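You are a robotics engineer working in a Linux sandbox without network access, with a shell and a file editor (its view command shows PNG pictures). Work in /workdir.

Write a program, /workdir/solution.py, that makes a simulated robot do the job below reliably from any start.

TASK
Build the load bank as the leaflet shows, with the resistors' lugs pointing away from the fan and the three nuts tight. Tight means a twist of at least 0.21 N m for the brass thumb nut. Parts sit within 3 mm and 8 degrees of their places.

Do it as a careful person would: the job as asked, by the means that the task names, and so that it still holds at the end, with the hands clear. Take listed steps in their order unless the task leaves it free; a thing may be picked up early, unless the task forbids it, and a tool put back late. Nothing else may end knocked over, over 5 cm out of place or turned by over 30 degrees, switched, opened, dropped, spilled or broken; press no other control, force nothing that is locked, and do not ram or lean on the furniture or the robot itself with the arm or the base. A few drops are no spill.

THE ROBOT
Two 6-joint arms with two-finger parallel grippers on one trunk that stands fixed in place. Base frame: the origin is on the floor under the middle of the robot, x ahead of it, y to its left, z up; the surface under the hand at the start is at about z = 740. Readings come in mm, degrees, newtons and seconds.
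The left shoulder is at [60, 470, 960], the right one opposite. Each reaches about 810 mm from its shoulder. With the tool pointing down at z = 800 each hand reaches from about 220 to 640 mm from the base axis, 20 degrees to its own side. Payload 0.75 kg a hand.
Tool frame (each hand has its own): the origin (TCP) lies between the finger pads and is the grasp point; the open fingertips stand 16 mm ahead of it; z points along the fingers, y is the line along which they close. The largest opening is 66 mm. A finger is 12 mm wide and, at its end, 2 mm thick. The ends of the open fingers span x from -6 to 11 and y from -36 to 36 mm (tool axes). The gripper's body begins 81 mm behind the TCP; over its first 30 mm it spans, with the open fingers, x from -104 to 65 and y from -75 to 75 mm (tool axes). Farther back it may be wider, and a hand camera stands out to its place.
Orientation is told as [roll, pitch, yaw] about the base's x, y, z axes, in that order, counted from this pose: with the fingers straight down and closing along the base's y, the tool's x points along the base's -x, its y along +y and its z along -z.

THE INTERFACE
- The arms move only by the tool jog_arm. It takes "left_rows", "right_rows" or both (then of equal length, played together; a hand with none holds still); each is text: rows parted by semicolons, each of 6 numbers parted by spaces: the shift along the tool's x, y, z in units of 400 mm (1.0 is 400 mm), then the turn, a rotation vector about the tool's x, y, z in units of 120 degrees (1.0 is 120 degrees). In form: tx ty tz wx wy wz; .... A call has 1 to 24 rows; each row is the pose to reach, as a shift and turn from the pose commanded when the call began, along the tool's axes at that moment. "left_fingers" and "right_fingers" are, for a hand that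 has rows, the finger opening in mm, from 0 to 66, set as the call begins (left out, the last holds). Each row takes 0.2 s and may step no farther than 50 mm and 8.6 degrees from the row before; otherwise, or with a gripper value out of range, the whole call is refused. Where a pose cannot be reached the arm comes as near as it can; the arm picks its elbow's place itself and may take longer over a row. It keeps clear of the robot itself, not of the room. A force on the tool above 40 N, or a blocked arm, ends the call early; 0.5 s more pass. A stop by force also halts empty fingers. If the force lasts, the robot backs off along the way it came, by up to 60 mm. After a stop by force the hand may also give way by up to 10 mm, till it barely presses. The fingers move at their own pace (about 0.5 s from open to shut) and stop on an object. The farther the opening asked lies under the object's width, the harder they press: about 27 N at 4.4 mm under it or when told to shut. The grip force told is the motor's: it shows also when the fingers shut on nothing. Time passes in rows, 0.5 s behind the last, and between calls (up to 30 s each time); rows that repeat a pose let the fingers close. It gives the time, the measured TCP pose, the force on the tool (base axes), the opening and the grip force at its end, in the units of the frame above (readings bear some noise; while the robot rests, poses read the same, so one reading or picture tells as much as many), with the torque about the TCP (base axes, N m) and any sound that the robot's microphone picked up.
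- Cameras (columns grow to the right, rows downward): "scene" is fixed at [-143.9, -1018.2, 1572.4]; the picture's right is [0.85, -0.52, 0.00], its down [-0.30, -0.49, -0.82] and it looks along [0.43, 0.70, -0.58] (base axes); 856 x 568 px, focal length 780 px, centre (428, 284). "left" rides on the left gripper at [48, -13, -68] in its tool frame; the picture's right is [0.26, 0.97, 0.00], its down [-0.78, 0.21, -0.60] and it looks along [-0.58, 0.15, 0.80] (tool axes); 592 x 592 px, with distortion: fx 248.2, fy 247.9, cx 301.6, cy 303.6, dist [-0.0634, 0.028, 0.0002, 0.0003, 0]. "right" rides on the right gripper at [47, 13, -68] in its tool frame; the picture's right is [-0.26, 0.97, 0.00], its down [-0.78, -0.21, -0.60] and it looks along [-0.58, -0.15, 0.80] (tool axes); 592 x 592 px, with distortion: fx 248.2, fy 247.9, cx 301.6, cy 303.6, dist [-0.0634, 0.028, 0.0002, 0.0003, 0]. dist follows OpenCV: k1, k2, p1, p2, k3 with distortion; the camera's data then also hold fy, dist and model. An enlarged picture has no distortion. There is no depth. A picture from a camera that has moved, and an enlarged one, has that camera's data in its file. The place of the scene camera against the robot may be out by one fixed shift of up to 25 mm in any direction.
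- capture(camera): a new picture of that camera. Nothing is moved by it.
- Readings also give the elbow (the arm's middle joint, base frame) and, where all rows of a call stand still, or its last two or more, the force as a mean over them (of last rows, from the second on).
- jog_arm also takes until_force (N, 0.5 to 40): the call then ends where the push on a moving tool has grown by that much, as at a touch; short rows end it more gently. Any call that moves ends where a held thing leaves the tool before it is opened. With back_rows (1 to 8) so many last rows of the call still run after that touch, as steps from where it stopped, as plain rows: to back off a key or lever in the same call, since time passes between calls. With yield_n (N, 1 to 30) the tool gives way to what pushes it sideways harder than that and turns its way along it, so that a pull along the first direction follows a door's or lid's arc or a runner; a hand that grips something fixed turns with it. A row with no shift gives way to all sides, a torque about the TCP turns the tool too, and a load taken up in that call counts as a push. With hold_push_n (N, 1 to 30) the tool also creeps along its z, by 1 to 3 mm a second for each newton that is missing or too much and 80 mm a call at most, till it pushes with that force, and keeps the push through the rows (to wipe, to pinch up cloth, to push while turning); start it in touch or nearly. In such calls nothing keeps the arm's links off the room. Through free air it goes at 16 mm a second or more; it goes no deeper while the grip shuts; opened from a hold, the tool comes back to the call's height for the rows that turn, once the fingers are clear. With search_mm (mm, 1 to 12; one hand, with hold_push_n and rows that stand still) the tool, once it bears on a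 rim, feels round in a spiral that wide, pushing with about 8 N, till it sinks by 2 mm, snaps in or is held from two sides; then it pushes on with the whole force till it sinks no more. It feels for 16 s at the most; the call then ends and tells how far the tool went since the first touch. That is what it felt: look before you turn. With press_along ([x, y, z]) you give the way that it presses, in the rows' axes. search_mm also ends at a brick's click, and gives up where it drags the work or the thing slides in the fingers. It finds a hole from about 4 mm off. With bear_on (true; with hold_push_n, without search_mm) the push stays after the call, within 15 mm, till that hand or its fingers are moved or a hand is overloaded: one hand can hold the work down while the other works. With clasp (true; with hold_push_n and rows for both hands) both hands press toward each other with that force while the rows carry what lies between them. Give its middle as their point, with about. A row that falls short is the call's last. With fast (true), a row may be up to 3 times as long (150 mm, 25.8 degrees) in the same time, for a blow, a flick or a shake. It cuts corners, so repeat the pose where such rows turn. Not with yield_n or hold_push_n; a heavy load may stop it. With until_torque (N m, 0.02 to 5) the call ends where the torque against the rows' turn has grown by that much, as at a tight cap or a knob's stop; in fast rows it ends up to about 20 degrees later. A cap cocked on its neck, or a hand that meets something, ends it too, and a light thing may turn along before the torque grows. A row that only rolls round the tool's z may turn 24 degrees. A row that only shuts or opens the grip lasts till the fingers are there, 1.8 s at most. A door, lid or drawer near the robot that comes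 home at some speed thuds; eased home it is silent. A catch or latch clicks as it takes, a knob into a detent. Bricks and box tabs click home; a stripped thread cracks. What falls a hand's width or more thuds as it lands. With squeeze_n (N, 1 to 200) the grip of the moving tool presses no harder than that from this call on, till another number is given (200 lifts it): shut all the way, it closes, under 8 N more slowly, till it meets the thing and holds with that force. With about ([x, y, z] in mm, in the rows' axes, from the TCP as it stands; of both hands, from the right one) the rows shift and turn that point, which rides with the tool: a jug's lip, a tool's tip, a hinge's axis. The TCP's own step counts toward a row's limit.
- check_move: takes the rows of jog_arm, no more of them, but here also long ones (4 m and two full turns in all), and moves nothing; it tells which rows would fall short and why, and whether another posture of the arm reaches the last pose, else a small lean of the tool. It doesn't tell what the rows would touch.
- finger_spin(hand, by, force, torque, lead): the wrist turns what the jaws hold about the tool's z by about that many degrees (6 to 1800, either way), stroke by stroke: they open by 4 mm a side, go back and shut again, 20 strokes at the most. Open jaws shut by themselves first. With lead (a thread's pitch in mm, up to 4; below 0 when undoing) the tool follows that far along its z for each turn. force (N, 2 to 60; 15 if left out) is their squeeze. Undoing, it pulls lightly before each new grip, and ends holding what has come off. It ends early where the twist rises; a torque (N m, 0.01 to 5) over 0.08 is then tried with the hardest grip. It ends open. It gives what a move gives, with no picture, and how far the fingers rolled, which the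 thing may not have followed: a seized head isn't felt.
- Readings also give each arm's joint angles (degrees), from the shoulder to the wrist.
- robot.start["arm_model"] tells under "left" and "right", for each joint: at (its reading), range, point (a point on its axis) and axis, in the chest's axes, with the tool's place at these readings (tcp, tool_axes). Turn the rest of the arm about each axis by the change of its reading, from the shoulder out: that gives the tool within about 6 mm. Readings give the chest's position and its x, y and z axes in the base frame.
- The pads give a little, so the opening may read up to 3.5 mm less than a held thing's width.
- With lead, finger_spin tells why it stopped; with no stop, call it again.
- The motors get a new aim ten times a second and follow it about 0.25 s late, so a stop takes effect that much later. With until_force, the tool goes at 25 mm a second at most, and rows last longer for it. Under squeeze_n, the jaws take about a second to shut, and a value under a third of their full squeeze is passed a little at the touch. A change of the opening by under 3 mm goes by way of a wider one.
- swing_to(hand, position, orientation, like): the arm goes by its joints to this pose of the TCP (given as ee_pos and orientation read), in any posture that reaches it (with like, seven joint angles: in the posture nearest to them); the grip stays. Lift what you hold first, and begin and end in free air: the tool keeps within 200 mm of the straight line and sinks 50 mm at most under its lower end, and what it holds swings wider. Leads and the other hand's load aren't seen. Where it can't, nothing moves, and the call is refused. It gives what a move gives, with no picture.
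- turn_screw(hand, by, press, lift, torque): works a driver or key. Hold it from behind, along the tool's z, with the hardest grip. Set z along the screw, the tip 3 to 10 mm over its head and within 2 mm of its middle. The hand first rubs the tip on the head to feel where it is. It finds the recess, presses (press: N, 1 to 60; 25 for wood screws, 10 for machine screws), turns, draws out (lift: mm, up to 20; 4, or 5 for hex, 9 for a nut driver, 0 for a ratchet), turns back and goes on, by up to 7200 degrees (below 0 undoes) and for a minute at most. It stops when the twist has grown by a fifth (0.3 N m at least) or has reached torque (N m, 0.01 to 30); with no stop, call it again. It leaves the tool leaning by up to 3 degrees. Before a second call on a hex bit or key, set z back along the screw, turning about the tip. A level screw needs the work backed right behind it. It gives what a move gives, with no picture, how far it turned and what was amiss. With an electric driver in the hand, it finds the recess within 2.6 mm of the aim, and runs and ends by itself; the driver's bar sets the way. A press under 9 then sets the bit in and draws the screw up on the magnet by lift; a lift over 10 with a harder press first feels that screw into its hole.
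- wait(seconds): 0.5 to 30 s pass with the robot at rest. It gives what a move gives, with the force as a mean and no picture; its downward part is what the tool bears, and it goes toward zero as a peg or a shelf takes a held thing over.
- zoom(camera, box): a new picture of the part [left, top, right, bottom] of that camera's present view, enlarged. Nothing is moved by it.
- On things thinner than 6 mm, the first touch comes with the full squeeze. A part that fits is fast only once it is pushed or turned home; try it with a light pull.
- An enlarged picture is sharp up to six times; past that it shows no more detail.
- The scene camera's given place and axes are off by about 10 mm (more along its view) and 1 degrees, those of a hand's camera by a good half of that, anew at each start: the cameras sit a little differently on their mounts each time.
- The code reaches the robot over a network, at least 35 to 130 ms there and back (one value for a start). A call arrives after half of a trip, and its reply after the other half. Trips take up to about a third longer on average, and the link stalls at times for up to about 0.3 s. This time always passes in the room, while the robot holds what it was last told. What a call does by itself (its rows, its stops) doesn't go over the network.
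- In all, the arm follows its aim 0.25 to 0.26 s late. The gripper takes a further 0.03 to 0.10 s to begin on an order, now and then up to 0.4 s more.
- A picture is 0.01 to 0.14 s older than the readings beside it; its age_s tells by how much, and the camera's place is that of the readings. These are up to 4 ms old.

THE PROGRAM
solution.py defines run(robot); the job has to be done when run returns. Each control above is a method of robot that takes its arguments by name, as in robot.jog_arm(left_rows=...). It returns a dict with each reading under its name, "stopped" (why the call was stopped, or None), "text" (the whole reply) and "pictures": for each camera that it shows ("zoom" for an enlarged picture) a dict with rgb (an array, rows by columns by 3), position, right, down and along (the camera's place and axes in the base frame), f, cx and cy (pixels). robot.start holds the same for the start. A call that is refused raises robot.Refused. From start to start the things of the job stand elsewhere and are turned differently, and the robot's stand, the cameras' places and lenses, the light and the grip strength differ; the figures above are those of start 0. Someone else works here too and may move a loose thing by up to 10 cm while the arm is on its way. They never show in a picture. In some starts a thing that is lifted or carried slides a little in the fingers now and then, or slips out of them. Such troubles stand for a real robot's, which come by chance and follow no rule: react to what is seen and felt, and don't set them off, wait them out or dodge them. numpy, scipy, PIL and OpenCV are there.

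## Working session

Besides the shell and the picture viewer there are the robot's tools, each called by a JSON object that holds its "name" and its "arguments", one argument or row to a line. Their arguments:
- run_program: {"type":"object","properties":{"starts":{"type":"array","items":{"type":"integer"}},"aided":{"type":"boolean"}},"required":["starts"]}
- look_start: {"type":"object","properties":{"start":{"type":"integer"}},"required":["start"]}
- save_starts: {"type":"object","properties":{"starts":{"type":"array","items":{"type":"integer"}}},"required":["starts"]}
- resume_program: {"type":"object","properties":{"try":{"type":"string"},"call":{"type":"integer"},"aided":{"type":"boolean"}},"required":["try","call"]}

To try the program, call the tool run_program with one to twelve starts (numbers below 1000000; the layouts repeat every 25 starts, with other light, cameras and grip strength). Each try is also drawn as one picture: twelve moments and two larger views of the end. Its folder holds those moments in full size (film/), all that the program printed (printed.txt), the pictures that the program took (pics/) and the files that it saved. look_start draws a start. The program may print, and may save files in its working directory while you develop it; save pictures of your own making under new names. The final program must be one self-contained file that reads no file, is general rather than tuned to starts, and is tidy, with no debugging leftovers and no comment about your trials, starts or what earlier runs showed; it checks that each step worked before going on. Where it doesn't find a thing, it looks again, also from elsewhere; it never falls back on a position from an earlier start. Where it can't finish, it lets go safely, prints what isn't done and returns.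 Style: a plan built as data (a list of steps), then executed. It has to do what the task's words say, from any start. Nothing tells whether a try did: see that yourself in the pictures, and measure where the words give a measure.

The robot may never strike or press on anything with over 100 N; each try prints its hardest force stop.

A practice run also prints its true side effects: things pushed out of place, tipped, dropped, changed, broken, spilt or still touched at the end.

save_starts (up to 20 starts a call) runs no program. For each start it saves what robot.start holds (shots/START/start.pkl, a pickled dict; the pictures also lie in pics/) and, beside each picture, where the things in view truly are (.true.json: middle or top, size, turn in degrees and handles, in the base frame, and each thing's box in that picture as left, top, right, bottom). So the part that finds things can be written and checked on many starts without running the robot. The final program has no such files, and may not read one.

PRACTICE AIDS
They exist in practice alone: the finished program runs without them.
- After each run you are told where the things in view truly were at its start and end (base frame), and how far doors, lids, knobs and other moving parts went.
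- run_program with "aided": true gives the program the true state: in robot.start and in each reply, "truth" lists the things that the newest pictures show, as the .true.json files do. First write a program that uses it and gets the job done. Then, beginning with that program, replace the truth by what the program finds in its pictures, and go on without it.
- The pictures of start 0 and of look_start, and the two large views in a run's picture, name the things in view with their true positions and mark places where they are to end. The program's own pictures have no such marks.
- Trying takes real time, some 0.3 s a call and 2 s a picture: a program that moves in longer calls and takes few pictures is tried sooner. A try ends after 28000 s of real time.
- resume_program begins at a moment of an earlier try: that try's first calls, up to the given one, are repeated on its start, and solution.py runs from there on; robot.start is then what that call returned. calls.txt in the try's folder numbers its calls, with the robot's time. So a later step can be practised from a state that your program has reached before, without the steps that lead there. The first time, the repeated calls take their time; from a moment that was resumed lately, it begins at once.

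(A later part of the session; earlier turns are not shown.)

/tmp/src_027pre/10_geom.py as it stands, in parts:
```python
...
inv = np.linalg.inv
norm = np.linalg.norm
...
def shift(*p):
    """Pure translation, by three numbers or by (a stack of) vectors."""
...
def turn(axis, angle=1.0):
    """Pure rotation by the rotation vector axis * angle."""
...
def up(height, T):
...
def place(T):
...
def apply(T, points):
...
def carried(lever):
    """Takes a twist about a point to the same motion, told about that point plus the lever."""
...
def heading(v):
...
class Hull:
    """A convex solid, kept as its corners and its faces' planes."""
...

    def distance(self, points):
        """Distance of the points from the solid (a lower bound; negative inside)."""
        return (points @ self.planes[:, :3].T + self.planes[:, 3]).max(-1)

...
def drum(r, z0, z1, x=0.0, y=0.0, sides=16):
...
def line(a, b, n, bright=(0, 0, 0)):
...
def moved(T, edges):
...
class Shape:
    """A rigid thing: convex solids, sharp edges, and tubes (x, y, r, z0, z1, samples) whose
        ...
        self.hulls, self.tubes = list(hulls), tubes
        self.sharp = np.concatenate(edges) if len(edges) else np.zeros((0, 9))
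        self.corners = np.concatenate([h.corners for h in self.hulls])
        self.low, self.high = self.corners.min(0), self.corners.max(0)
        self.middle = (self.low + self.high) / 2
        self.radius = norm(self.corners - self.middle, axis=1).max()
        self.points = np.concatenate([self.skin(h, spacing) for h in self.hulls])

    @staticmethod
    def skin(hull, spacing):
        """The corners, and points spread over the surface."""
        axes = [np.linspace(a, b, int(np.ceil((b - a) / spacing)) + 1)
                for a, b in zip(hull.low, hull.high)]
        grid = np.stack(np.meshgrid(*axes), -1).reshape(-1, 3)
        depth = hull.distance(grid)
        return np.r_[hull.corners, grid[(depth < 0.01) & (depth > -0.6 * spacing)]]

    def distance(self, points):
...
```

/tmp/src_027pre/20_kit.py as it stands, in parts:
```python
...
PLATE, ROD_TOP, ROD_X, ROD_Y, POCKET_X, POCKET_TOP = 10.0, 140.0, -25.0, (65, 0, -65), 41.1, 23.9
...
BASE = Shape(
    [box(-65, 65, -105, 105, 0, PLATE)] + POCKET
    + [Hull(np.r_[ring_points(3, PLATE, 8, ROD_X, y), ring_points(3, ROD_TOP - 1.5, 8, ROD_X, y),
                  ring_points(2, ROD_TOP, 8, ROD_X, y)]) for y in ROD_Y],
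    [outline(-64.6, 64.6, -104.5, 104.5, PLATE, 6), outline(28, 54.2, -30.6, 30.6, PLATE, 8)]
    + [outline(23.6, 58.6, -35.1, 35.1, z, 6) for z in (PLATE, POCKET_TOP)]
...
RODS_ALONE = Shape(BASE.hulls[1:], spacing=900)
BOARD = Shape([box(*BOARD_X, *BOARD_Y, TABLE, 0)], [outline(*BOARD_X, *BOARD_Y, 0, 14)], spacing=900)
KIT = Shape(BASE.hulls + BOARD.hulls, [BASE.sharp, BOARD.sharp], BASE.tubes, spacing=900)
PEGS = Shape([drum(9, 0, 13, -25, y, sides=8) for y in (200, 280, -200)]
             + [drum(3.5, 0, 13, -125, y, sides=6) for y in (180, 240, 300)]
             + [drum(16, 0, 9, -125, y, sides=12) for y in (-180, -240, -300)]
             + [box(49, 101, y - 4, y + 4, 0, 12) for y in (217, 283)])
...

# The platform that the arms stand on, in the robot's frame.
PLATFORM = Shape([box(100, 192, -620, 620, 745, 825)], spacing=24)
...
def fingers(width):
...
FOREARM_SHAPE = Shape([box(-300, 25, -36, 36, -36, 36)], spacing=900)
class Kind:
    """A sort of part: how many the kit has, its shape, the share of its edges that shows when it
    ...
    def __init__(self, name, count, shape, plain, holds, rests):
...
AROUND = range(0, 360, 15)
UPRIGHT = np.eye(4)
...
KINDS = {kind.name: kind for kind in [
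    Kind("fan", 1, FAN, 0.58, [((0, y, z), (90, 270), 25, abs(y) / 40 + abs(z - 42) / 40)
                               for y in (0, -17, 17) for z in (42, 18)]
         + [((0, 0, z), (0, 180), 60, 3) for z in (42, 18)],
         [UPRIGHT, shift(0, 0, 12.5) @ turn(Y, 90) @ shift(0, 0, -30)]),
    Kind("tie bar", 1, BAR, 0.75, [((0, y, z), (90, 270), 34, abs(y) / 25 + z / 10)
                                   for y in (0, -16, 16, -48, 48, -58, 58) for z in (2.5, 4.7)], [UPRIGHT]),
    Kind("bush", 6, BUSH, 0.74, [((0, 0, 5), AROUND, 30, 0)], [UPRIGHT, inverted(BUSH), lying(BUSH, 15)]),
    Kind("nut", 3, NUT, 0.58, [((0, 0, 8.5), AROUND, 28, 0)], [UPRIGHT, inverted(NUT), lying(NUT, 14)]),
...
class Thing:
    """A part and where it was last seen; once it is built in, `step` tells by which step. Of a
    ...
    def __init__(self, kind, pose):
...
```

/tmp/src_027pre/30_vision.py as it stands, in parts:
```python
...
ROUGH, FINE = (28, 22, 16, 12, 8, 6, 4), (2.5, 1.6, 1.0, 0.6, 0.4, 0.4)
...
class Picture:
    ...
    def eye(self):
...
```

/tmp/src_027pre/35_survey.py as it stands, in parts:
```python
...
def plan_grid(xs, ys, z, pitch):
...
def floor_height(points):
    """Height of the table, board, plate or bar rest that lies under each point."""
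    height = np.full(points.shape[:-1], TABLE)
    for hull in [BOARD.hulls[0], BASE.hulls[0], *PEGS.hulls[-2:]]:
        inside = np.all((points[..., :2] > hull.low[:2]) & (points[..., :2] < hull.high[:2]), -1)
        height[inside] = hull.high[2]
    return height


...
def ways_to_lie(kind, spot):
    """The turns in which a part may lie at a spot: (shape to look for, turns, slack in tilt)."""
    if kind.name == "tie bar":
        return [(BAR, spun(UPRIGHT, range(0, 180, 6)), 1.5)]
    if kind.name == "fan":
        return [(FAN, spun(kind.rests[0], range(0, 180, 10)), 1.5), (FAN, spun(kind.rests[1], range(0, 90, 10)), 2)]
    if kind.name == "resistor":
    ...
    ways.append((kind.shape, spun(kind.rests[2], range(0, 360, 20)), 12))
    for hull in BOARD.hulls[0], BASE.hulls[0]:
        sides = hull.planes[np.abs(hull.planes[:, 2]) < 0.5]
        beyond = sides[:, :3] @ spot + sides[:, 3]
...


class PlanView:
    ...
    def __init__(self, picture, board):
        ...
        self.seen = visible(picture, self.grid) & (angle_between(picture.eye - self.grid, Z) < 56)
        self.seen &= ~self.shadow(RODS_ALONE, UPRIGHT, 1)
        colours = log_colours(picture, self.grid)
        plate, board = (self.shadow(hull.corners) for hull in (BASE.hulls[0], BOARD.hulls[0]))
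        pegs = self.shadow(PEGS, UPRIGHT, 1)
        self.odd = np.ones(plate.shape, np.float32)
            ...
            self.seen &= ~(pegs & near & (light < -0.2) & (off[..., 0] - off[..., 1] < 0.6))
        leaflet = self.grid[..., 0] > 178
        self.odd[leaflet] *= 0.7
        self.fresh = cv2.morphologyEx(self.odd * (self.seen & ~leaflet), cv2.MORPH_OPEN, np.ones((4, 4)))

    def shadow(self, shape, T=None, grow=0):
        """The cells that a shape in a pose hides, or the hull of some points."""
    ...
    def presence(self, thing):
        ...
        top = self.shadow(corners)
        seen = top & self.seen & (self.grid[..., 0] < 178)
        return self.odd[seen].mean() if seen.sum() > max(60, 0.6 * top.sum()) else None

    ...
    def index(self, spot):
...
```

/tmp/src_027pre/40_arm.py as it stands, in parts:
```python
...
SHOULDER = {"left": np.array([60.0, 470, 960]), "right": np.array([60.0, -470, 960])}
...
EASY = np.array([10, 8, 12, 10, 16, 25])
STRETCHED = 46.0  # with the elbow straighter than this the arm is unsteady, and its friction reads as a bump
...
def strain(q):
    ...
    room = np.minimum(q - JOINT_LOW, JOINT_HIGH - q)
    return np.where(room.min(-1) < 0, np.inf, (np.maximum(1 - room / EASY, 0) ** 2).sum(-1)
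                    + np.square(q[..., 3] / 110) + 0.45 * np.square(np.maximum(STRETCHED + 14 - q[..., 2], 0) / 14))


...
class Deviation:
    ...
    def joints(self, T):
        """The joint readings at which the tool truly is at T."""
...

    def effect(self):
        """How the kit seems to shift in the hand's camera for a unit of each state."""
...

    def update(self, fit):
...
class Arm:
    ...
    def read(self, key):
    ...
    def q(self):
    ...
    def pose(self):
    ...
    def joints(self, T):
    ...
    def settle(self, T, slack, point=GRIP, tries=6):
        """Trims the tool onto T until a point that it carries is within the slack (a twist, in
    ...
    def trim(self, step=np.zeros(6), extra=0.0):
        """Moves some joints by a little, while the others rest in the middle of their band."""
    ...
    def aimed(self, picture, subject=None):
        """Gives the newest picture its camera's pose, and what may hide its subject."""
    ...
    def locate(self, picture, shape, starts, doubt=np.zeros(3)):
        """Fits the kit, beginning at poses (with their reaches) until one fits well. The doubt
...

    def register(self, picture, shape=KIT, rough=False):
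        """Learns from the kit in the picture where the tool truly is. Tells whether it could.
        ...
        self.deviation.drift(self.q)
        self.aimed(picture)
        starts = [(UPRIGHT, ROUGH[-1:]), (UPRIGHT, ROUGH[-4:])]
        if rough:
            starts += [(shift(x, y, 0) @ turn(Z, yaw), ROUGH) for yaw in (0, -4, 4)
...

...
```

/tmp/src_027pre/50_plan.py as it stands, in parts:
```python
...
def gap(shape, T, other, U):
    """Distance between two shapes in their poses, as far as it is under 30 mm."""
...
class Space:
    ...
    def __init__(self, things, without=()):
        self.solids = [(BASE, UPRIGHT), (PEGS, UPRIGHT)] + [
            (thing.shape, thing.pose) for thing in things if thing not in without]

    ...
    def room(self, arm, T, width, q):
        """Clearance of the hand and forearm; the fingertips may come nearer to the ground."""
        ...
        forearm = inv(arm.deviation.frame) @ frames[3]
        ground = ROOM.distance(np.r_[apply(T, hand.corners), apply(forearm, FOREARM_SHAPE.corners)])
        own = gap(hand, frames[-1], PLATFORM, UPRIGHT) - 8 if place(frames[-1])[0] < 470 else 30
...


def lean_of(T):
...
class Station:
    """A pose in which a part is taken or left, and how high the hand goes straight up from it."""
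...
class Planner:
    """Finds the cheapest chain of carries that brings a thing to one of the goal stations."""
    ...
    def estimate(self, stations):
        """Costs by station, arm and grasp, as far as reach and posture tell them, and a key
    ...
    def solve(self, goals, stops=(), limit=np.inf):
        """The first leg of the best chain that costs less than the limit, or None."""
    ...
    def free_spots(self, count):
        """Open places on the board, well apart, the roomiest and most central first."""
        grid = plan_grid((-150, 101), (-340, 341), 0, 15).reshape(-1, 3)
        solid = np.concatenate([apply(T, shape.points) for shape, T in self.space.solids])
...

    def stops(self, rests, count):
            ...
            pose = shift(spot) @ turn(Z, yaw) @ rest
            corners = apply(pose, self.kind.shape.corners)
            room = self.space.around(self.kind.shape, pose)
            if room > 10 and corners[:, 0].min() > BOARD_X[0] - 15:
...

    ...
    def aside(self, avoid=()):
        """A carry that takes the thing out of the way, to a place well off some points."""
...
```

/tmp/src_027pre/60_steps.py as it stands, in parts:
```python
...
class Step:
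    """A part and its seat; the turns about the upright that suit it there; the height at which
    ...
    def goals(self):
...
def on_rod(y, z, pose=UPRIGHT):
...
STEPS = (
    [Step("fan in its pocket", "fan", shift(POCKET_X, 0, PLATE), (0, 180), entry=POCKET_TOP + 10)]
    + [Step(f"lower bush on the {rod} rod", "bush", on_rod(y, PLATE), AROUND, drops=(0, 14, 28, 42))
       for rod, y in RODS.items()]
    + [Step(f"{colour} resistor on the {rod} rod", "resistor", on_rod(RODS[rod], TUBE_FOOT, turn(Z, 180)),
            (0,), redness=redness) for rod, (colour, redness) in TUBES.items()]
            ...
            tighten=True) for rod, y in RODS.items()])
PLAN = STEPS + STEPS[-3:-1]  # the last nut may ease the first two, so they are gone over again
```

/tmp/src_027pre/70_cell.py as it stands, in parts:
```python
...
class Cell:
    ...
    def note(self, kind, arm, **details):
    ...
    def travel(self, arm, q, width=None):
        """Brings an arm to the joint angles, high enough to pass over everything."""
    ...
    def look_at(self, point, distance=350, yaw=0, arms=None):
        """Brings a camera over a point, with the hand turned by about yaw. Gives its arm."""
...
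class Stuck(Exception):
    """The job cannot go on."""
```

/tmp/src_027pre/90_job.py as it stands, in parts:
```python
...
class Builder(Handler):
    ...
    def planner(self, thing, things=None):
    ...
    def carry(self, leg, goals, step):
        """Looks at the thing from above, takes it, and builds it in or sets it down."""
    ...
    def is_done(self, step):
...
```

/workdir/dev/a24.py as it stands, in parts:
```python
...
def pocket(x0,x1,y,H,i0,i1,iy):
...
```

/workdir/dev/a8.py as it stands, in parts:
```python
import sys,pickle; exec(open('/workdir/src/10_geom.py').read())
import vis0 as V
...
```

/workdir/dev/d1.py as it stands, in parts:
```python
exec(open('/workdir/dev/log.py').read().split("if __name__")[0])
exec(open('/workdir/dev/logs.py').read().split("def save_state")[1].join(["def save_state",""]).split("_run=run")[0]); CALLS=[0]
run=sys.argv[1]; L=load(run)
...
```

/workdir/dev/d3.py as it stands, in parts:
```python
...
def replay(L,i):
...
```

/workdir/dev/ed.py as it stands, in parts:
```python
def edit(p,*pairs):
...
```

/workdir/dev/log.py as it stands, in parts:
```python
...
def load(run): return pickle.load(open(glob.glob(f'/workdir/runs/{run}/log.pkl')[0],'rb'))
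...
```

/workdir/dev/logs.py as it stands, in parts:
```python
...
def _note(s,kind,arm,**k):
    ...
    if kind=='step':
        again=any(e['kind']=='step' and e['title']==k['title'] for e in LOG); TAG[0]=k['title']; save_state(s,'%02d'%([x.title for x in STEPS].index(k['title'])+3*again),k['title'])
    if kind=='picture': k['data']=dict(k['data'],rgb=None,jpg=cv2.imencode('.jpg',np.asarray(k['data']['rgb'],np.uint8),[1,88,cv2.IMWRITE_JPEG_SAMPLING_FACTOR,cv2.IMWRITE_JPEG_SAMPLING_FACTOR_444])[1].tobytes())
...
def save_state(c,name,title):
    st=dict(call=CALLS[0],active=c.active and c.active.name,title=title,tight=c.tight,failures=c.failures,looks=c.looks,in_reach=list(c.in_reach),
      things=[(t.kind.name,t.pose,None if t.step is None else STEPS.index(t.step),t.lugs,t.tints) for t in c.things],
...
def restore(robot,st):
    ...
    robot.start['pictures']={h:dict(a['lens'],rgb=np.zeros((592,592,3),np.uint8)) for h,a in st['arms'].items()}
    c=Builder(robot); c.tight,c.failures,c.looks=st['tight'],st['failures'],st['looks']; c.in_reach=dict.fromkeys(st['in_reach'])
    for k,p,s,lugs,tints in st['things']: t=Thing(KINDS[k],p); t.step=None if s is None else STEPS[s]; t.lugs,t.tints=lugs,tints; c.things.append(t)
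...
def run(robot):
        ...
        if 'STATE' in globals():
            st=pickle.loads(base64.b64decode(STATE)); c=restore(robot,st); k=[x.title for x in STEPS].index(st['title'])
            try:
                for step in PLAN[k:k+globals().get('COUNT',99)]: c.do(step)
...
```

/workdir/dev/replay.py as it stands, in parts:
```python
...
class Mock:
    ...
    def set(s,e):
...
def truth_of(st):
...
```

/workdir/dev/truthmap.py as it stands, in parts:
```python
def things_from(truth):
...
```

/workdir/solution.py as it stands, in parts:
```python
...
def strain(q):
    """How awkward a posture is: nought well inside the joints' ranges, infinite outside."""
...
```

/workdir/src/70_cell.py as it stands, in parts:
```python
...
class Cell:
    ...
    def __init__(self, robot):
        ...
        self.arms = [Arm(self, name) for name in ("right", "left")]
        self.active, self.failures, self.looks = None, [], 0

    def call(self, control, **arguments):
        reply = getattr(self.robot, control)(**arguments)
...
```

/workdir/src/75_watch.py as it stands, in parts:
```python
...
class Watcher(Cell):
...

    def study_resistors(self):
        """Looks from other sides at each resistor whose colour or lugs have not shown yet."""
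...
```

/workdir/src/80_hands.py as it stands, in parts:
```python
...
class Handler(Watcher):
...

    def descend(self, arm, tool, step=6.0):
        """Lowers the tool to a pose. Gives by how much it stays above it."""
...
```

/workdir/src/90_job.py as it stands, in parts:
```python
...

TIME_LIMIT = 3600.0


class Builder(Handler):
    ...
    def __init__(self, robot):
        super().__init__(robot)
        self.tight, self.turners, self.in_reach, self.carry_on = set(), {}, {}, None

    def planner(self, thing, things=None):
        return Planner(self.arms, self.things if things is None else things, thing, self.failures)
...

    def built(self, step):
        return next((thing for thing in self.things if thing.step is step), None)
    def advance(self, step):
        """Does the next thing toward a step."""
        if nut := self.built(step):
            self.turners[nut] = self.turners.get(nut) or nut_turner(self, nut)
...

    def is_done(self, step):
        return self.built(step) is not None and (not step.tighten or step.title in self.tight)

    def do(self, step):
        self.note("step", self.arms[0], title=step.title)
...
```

```bash
cd /workdir && cat > dev/g2.py <<'EOF'
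import os,glob,pickle
exec(open('/workdir/dev/replay.py').read()); exec(open('/workdir/dev/truthmap.py').read())
for st in range(13,25):
    S=pickle.load(open('runs/026_start%d/state_00.pkl'%st,'rb'))
    B,things=things_from(truth_of(st))
    out=[]
    for h,a in S['arms'].items():
        F=a['dev']['frame']; p=apply(F,(POCKET_X,0,0)); q=apply(shift(B),(POCKET_X,0,0))
        out.append((h[0],(place(F)-B).round(1).tolist(),round(norm((p-SHOULDER[h])[:2])-norm((q-SHOULDER[h])[:2]),1)))
    print(st,out)
EOF
python3 dev/g2.py; grep -n "ROUGH\|FINE" src/30_vision.py | head -3; cat dev/truthmap.py
```

```text
13 [('r', [-15.8, 19.9, -1.2], np.float64(0.8)), ('l', [-3.8, -14.1, 1.0], np.float64(9.2))]
14 [('r', [8.5, 5.9, -0.6], np.float64(10.7)), ('l', [-9.8, -7.2, -0.1], np.float64(0.7))]
15 [('r', [12.2, -11.3, 0.1], np.float64(1.5)), ('l', [5.6, -1.0, -0.0], np.float64(4.6))]
16 [('r', [-10.3, 3.3, 0.1], np.float64(-4.9)), ('l', [-3.9, -10.7, -0.4], np.float64(6.1))]
17 [('r', [4.0, -9.2, -0.2], np.float64(-0.9)), ('l', [5.6, 1.9, 1.6], np.float64(1.6))]
18 [('r', [-0.8, 3.2, -0.4], np.float64(1.8)), ('l', [7.1, 2.3, -1.1], np.float64(3.4))]
19 [('r', [-35.0, 35.2, -1.3], np.float64(3.1)), ('l', [15.5, 8.9, 0.1], np.float64(5.3))]
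20 [('r', [-1.4, -0.3, -0.9], np.float64(-1.4)), ('l', [-5.9, -2.9, -0.7], np.float64(-0.3))]
21 [('r', [-5.3, 10.1, 0.6], np.float64(2.5)), ('l', [-7.9, -14.7, 0.7], np.float64(7.0))]
22 [('r', [11.4, 0.2, 0.7], np.float64(9.1)), ('l', [-17.8, -17.4, 1.0], np.float64(2.8))]
23 [('r', [-1.9, 4.2, -0.5], np.float64(1.2)), ('l', [22.2, 30.7, -0.9], np.float64(-5.0))]
24 [('r', [2.5, -10.0, -1.7], np.float64(-2.7)), ('l', [35.9, 15.3, 1.5], np.float64(4.6))]
7:ROUGH, FINE = (28, 22, 16, 12, 8, 6, 4), (2.5, 1.6, 1.0, 0.6, 0.4, 0.4)
118:def fit_shape(views, T, expected, prior, reaches=FINE):
185:    reaches = tuple(r for r in ROUGH + FINE if r < 2.6 * grain)

def things_from(truth):
    B=np.array([t for t in truth if 'bank base' in t['name']][0]['centre'])-(0,0,70); out=[]
    for t in truth:
        k=[k for k in KINDS if k in t['name']]
        if not k: continue
        k=KINDS[k[0]]; tilt=t.get('tilt') or 0; mid=np.array([0,0,k.shape.middle[2]]); yaw=t['yaw']-90
        R=turn(X,180) if tilt>150 else turn(Y,-tilt) if tilt>5 else turn(Z,yaw)
        T=shift(np.array(t['centre'])-B)@R@shift(-mid); low=apply(T,k.shape.corners)[:,2].min()
        if tilt<5: T=shift(0,0,min((0,-8,12,10,20,120,126),key=lambda z:abs(z-low))-low)@T
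        out.append(Thing(k,T))
    return B,out
```

```bash
cd /workdir && cat > /tmp/e1.py <<'EOF'
exec(open('/workdir/dev/ed.py').read())
edit('10_geom.py', ('''    def distance(self, points):
        return np.min([h.distance(points) for h in self.hulls], axis=0)
''','''    def at(self, T):
        """The same solids and sharp edges, brought to a pose."""
        return Shape([Hull(apply(T, h.corners)) for h in self.hulls], [moved(T, self.sharp)], spacing=900)

    def distance(self, points):
        return np.min([h.distance(points) for h in self.hulls], axis=0)
'''))
edit('20_kit.py',
 ('''KIT = Shape(BASE.hulls + BOARD.hulls, [BASE.sharp, BOARD.sharp], BASE.tubes, spacing=900)
''',''),
 ('''# The platform that the arms stand on''','''
class Bench:
    """The pose of the board, with its pegs and the room round it, in the frame of the kit."""

    def lay(self, pose):
        self.pose, self.board = pose, BOARD.at(pose)
        self.kit = Shape(BASE.hulls + self.board.hulls, [BASE.sharp, self.board.sharp], BASE.tubes, spacing=900)

    def local(self, points):
        return apply(inv(self.pose), points)


BENCH = Bench()

# The platform that the arms stand on'''),
 ('''    Kind("bush", 6,''','''    Kind("rod", 0, Shape([drum(3, 0, ROD_TOP - PLATE, sides=8)]), 1,
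         [(( 0, 0, z), AROUND, 6, z / 40) for z in (22, 40)], [UPRIGHT]),
    Kind("bush", 6,'''.replace('(( 0','((0')))
edit('35_survey.py',
 ('''    for hull in [BOARD.hulls[0], BASE.hulls[0], *PEGS.hulls[-2:]]:
        inside = np.all((points[..., :2] > hull.low[:2]) & (points[..., :2] < hull.high[:2]), -1)
''','''    for hull in [BOARD.hulls[0], BASE.hulls[0], *PEGS.hulls[-2:]]:
        plan = (points if hull is BASE.hulls[0] else BENCH.local(points))[..., :2]
        inside = np.all((plan > hull.low[:2]) & (plan < hull.high[:2]), -1)
'''),
 ('for hull in BOARD.hulls[0], BASE.hulls[0]:','for hull in BENCH.board.hulls[0], BASE.hulls[0]:'),
 ('''        self.seen &= ~self.shadow(RODS_ALONE, UPRIGHT, 1)
''','''        depth = BENCH.local(self.grid)[..., 0]
        self.seen &= ~self.shadow(RODS_ALONE, UPRIGHT, 1) & (depth > self.CORNER[0] - 1)
'''),
 ('for hull in (BASE.hulls[0], BOARD.hulls[0]))','for hull in (BASE.hulls[0], BENCH.board.hulls[0]))'),
 ('self.shadow(PEGS, UPRIGHT, 1)','self.shadow(PEGS, BENCH.pose, 1)'),
 ('''        leaflet = self.grid[..., 0] > 178
        self.odd[leaflet] *= 0.7
        self.fresh = cv2.morphologyEx(self.odd * (self.seen & ~leaflet),''','''        self.leaflet = depth > 178
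        self.odd[self.leaflet] *= 0.7
        self.fresh = cv2.morphologyEx(self.odd * (self.seen & ~self.leaflet),'''),
 ('top & self.seen & (self.grid[..., 0] < 178)','top & self.seen & ~self.leaflet'))
edit('40_arm.py',
 ('def register(self, picture, shape=KIT, rough=False):','def register(self, picture, shape=None, rough=False):'),
 ('''        self.aimed(picture)
        starts = [(UPRIGHT, ROUGH[-1:])''','''        self.aimed(picture)
        shape = shape or BENCH.kit
        starts = [(UPRIGHT, ROUGH[-1:])'''),
 ('''    return np.where(room.min(-1) < 0, np.inf, (np.maximum(1 - room / EASY, 0) ** 2).sum(-1)
                    + np.square(q[..., 3] / 110) + 0.45 * np.square(np.maximum(STRETCHED + 14 - q[..., 2], 0) / 14))
''','''    straight = np.maximum(STRETCHED + np.array([14, -8]) - q[..., 2:3], 0) / (21, 4)
    return np.where(room.min(-1) < 0, np.inf, (np.maximum(1 - room / EASY, 0) ** 2).sum(-1)
                    + np.square(q[..., 3] / 110) + np.square(straight).sum(-1))
'''))
edit('50_plan.py',
 ('(PEGS, UPRIGHT)]','(PEGS, BENCH.pose)]'),
 ('ROOM.distance(np.r_[apply(T, hand.corners), apply(forearm, FOREARM_SHAPE.corners)])','ROOM.distance(BENCH.local(np.r_[apply(T, hand.corners), apply(forearm, FOREARM_SHAPE.corners)]))'),
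 ('grid = plan_grid((-150, 101), (-340, 341), 0, 15).reshape(-1, 3)','grid = apply(BENCH.pose, plan_grid((-150, 101), (-340, 341), 0, 15).reshape(-1, 3))'),
 ('corners = apply(pose, self.kind.shape.corners)\n            room','corners = BENCH.local(apply(pose, self.kind.shape.corners))\n            room'))
edit('60_steps.py',
 ('''PLAN = STEPS + STEPS[-3:-1]  # the last nut may ease the first two, so they are gone over again''',
  '''REACH = Step("base within reach", "rod", on_rod(0, PLATE), (0,))
PLAN = [REACH] + STEPS + STEPS[-3:-1]  # the last nut may ease the first two, so they are gone over again'''))
edit('70_cell.py',
 ('''        self.active, self.failures, self.looks = None, [], 0
''','''        self.active, self.failures, self.looks = None, [], 0
        BENCH.lay(UPRIGHT)
'''),
 ('''    @staticmethod
    def rest_posture''','''    def rebase(self, pose):
        """Tells everything anew in the kit's frame, after the base has slid to a pose."""
        for arm in self.arms:
            arm.deviation.frame = arm.deviation.frame @ pose
        for thing in self.things:
            thing.pose = inv(pose) @ thing.pose
        BENCH.lay(inv(pose) @ BENCH.pose)

    @staticmethod
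    def rest_posture'''))
edit('75_watch.py',
 ('''    def study_resistors(self):''','''    def find_base(self):
        """Measures where on the board the base has come to stand."""
        starts = [(shift(x, y, 0) @ turn(Z, yaw), ROUGH[-4:])
                  for x in (0, 12, 24, 36) for yaw in (0, -6, 6) for y in (0, -10, 10)]
        for yaw in (0, 40, -40):
            arm = self.look_at(np.zeros(3), 330, yaw)
            if arm is not None:
                picture = arm.picture()
                arm.register(picture, BENCH.board)
                fit = arm.locate(picture, BASE, starts, (20, 10, 6))[0]
                self.note("base", arm, quality=fit.quality, count=fit.count, fit=fit.pose, bench=BENCH.pose)
                if fit.quality > 0.72 and fit.count > 60:
                    return self.rebase(shift(place(fit.pose) * (1, 1, 0)) @ turn(Z, heading(fit.pose[:3, 0])))
        raise Stuck("the base cannot be made out")

    def study_resistors(self):'''))
edit('80_hands.py',
 ('''    def descend(self, arm, tool, step=6.0):''','''    def slide_base(self, leg):
        """Takes the base by a rod and draws it along the board."""
        arm, rod = leg.arm, leg.thing
        start, end = rod.pose @ leg.grasp @ shift(4 * Z), leg.station.pose @ leg.grasp @ shift(4 * Z)
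        self.travel(arm, arm.joints(up(rod.rise, start)), leg.opening)
        arm.register(arm.picture(), BASE)
        arm.settle(up(rod.rise, start), (2, 2, 5, 2, 2, 2), tries=4)
        arm.line(start)
        arm.settle(start, (1.5, 1.5, 3, 2, 2, 2), tries=4)
        arm.fingers(0, rows=3)
        before = arm.pose
        try:
            arm.line(end, 2.5)
            arm.trim()
        finally:
            self.rebase(shift((place(arm.pose) - place(before)) * (1, 1, 0)))
        self.note("slid", arm, bench=BENCH.pose, width=arm.width)
        arm.fingers(leg.opening)
        arm.line(up(rod.rise, arm.pose))

    def descend(self, arm, tool, step=6.0):'''))
edit('90_job.py',
 ('''TIME_LIMIT = 3600.0
''','''TIME_LIMIT = 3600.0
SLIDE = 40.0  # how far a base that stands out of reach is drawn in; it has to stay within 5 cm
'''),
 ('''    def built(self, step):''','''    def pocket_strain(self):
        """How awkward the best posture is in which the fan can be put into its pocket."""
        return self.planner(Thing(STEPS[0].kind, STEPS[0].seat)).estimate(STEPS[0].goals())[0].min()

    def draw_in(self):
        """Clears the board before the base and slides the base toward the robot."""
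        if self.slid:
            self.find_base()
            self.slid = False
            return
        way = shift(BENCH.pose[0, 3] - SLIDE, 0, 0)
        for thing in self.loose:
            if gap(BASE, way, thing.shape, thing.pose) < 12:
                leg = self.planner(thing).aside([(-70, y, 0) for y in (-70, 0, 70)])
                break
        else:
            leg = self.planner(Thing(REACH.kind, REACH.seat)).solve([Station(way @ REACH.seat, ROD_TOP)])
        if leg is None:
            raise Stuck("the base stands out of reach")
        if leg.thing.kind is REACH.kind:
            self.slid = True
            self.slide_base(leg)
        else:
            self.carry(leg, None, REACH)

    def built(self, step):'''),
 ('''        if nut := self.built(step):''','''        if step is REACH:
            return self.draw_in()
        if nut := self.built(step):'''),
 ('''    def is_done(self, step):
''','''    def is_done(self, step):
        if step is REACH:
            return not self.slid and (BENCH.pose[0, 3] > SLIDE - 12 or self.pocket_strain() < 5)
'''),
 ('''self.carry_on = set(), {}, {}, None
''','''self.carry_on = set(), {}, {}, None
        self.slid = False  # whether the base has been moved since it was last measured
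'''))
s=open('/workdir/dev/logs.py').read()
s=s.replace("'%02d'%([x.title for x in STEPS].index(k['title'])+3*again)","'%02d'%([x.title for x in STEPS].index(k['title'])+3*again if k['title']!=REACH.title else 99)")
s=s.replace("st=dict(call=CALLS[0],","st=dict(bench=BENCH.pose,call=CALLS[0],")
s=s.replace("c.in_reach=dict.fromkeys(st['in_reach'])","c.in_reach=dict.fromkeys(st['in_reach']); BENCH.lay(st.get('bench',UPRIGHT))")
s=s.replace("k=[x.title for x in STEPS].index(st['title'])\n","k=[x.title for x in PLAN].index(st['title'])+globals().get('BACK',0)\n")
open('/workdir/dev/logs.py','w').write(s)
EOF
python3 /tmp/e1.py && ./build.sh dev/logs.py && cat dev/replay.py | head -30 && cat dev/mkstate.py
```

```text
2647 solution.py
exec(open('/workdir/dev/load.py').read())
class Mock:
    def __init__(s,run):
        s.L=pickle.load(open(f'/workdir/runs/{run}/log.pkl','rb')); s.frame=np.eye(4); s.last={'pictures':{}}; s.arms={}
        for h in('left','right'):
            e=[e for e in s.L if e['h']==h and e['kind']=='picture'][0]; s.set(e); s.last['pictures'][h]=dict(e['data'],rgb=np.zeros((592,592,3),np.uint8)); s.arms[h]=Arm(s,h)
    def set(s,e):
        h=e['h']; T=e['reading']; s.last[h+'_ee_pos']=place(T); s.last[h+'_orientation']=Rotation.from_matrix((T@DOWN)[:3,:3]).as_euler('xyz',degrees=True); s.last[h+'_width']=e['w']
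        if h in s.arms: a=s.arms[h]; a.mount=e['mount']; a.deviation.drift(a.q); return a
    def note(s,*a,**k): pass
def truth_of(st):
    import json; T={}
    for f in glob.glob(f'/workdir/shots/{st}/pics/*.true.json'):
        for t in json.load(open(f))['things']: T[(t['name'],tuple(t['centre']))]=t
    return list(T.values())
import sys,base64,pickle
b=open(f'/workdir/runs/{sys.argv[1]}/state_{sys.argv[2]}.pkl','rb').read(); print('resume call',pickle.loads(b)['call'])
open('/workdir/dev/state.py','w').write('STATE=%r\nCOUNT=%s\n'%(base64.b64encode(b).decode(),sys.argv[3] if len(sys.argv)>3 else 99))
```

```bash
cd /workdir && cat > /tmp/e2.py <<'EOF'
exec(open('/workdir/dev/ed.py').read())
edit('20_kit.py',('''    def lay(self, pose):''','''    def __init__(self):
        self.lay(np.eye(4))

    def lay(self, pose):'''))
edit('40_arm.py',('''    def effect(self):''','''    def rebase(self, pose):
        M = np.eye(len(self.state))
        M[:6, :6] = carried(place(self.frame @ pose) - place(self.frame))
        self.frame, self.covariance = self.frame @ pose, M @ self.covariance @ M.T

    def effect(self):'''))
edit('70_cell.py',('arm.deviation.frame = arm.deviation.frame @ pose','arm.deviation.rebase(pose)'))
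EOF
python3 /tmp/e2.py && ./build.sh dev/logs.py && cat > dev/g3.py <<'EOF'
import os,glob,pickle
exec(open('/workdir/dev/replay.py').read()); exec(open('/workdir/dev/truthmap.py').read())
c=Mock('008_start0'); arms=[c.arms['right'],c.arms['left']]
for st in (13,15,18,19,22,23):
    S=pickle.load(open('runs/026_start%d/state_00.pkl'%st,'rb'))
    for a in arms: a.deviation.__dict__.update(S['arms'][a.name]['dev'])
    things=[Thing(KINDS[k],p) for k,p,*_ in S['things']]
    e=Planner(arms,things,Thing(STEPS[0].kind,STEPS[0].seat)); cs=e.estimate(STEPS[0].goals())[0]
    pl=Planner(arms,[],Thing(STEPS[0].kind,STEPS[0].seat)); l=pl.solve(STEPS[0].goals())
    print(st,'pocket',cs.min().round(2), l and round(float(l.cost)/2,2))
    if st in(23,19):
        way=shift(-40,0,0)
        for t in list(things):
            g=gap(BASE,way,t.shape,t.pose)
            if g<12:
                l=Planner(arms,things,t).aside([(-70,y,0) for y in(-70,0,70)]); print(' aside',t.kind.name,g,l and (l.arm.name,l.cost,place(l.station.pose)))
                t.pose=l.station.pose
        l=Planner(arms,things,Thing(REACH.kind,REACH.seat)).solve([Station(way@REACH.seat,ROD_TOP)])
        P=l.thing.pose@l.grasp
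        print(' rod',l.arm.name,l.cost,lean_of(P),heading(P[:3,2]),place(P),l.opening,l.thing.rise,[l.arm.joints(x).round() for x in(P,up(l.thing.rise,P),way@P)])
        for a in arms: a.deviation.rebase(way)
        print(' after',Planner(arms,things,Thing(STEPS[0].kind,STEPS[0].seat)).estimate(STEPS[0].goals())[0].min())
EOF
python3 dev/g3.py
```

```text
2655 solution.py
13 pocket 0.61 1.52
15 pocket 1.18 1.52
18 pocket 1.87 1.93
19 pocket 2.09 2.15
 rod right 1.897814 37.499999999999986 15.000000000000002 [-32.05  -1.89  45.94] 22 144.0 [array([ 57.,  54.,  63., -42.,  39.,  61.]), array([ 57.,  43.,  55., -32.,  54.,  46.]), array([ 60.,  50.,  72., -47.,  37.,  69.])]
 after 0.84628475
22 pocket 0.78 1.5
23 pocket 3.22 None
 aside bush -4.962669351014574 ('right', np.float32(0.05596819), array([  30., -250.,    0.]))
 rod right 1.8610568 37.499999999999986 15.000000000000002 [-32.05  -1.89  45.94] 22 144.0 [array([ 48.,  52.,  66., -37.,  34.,  57.]), array([ 48.,  41.,  59., -27.,  50.,  43.]), array([ 52.,  47.,  76., -44.,  32.,  67.])]
 after 1.4138882
```

```bash
cd /workdir && cat > /tmp/e3.py <<'EOF'
exec(open('/workdir/dev/ed.py').read())
edit('90_job.py',(('    def pocket_strain(self):','    def draw_in(self):'),'''    def reaches_pocket(self):
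        """Whether a hand can hold the fan in its pocket without much strain."""
        return self.planner(Thing(STEPS[0].kind, STEPS[0].seat), []).solve(STEPS[0].goals(), limit=6.5) is not None

'''),('self.pocket_strain() < 5','self.reaches_pocket()'))
EOF
python3 /tmp/e3.py && ./build.sh dev/logs.py && python3 -c "import ast;ast.parse(open('solution.py').read())" && python3 -m pyflakes solution.py 2>/dev/null | head; time python3 dev/a19.py 4 8 2 | cut -c1-150; cp -r src /tmp/src_027
```

```text
2655 solution.py
start 4 [ 520. -190.  748.] 14
  fan in its pocket       0.4s  | r c0.7 lean15/15 el53,50,60,58 drop0
  lower bush on the left  4.7s  | r c1.1 lean30/30 el78,78,71,64 drop14
  lower bush on the midd  4.8s  | r c1.1 lean0/0 el82,81,72,63 drop42
  lower bush on the righ  3.8s  | l c3.8 lean15/15 el64,63,76,75 [-75. 245.] | r c1.0 lean30/30 el62,62,70,63 drop14
  green resistor on the   1.2s  | r c0.2 lean15/15 el142,139,75,59 drop0
  brown resistor on the   1.3s  | r c1.7 lean37/37 el47,44,98,88 drop0
  black resistor on the   0.1s  | r c1.3 lean38/38 el51,51,65,58 drop0
  upper bush on the left  6.5s  | r c1.0 lean7/7 el127,125,64,58 drop0
  upper bush on the midd  4.7s  | r c0.8 lean0/0 el124,123,69,64 drop0
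  upper bush on the righ  2.4s  | r c0.8 lean0/0 el124,123,81,76 drop0
  tie bar over the rods   1.3s  | l c8.6 lean30/30 el38,37,90,90 [-150.  110.] | r c0.6 lean0/0 el81,80,68,64 drop0
  nut tight on the left   0.2s  | r c0.2 lean8/8 el111,110,61,59 drop8
  nut tight on the middl  0.0s  | r c0.2 lean0/0 el90,89,65,63 drop8
  nut tight on the right  0.0s  | r c0.4 lean7/23 el130,129,102,100 drop8
start 8 [ 520. -190.  748.] 14
  fan in its pocket       0.1s  | r c0.5 lean15/15 el129,127,60,58 drop0
  lower bush on the left  2.9s  | r c2.7 lean38/38 el45,46,72,67 drop14
  lower bush on the midd  4.0s  | l c3.7 lean0/0 el69,68,59,58 [-75. 260.] | r c1.2 lean30/30 el56,56,100,95 drop14
  lower bush on the righ  1.4s  | l c3.6 lean0/0 el62,61,59,58 [-75. 260.] | r c1.1 lean30/30 el56,56,70,63 drop14
  green resistor on the   0.7s  | r c0.2 lean15/15 el66,63,75,59 drop0
  brown resistor on the   0.7s  | r c0.0 lean8/8 el84,81,78,63 drop0
  black resistor on the   0.1s  | r c2.9 lean45/45 el53,54,121,117 drop0
  upper bush on the left  6.4s  | r c1.0 lean7/7 el127,125,64,58 drop0
  upper bush on the midd  4.6s  | r c0.8 lean0/0 el124,123,69,64 drop0
  upper bush on the righ  1.9s  | r c0.8 lean0/0 el124,123,81,76 drop0
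  tie bar over the rods   1.0s  | l c8.4 lean30/30 el38,37,72,72 [-150.   50.] | r c0.6 lean0/0 el95,94,68,64 drop0
  nut tight on the left   0.4s  | r c0.2 lean8/8 el69,68,61,59 drop8
  nut tight on the middl  0.9s  | r c0.3 lean15/15 el63,62,85,83 drop8
  nut tight on the right  0.9s  NONE
start 2 [520.  10. 748.] 14
  fan in its pocket       0.2s  | r c3.8 lean52/52 el83,83,45,45 drop0
  lower bush on the left  1.8s  | l c1.0 lean30/30 el74,74,86,80 drop14
  lower bush on the midd  1.2s  | r c1.6 lean37/38 el62,63,64,58 drop14
  lower bush on the righ  0.6s  | l c2.7 lean45/45 el117,118,63,60 drop14
  green resistor on the   0.3s  | l c0.4 lean22/23 el101,98,73,58 drop0
  brown resistor on the   0.6s  | r c1.2 lean38/37 el97,97,64,56 drop0
  black resistor on the   0.4s  | l c5.6 lean45/45 el41,39,78,77 [-150.  -55.] | r c0.4 lean23/22 el94,91,70,54 drop0
  upper bush on the left  1.7s  | r c2.7 lean45/45 el68,69,57,53 drop0
  upper bush on the midd  1.5s  | r c1.7 lean30/30 el75,75,61,56 drop0
  upper bush on the righ  1.3s  | r c1.4 lean23/23 el81,81,66,61 drop0
  tie bar over the rods   0.0s  | l c1.6 lean30/30 el63,63,53,49 drop0
  nut tight on the left   0.2s  | l c0.4 lean15/15 el72,71,60,57 drop8
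  nut tight on the middl  0.1s  | l c0.7 lean17/30 el87,86,60,58 drop8
  nut tight on the right  0.0s  | r c0.5 lean23/23 el89,88,66,64 drop8
real	1m7.611s
user	1m9.682s
sys	0m0.369s
```

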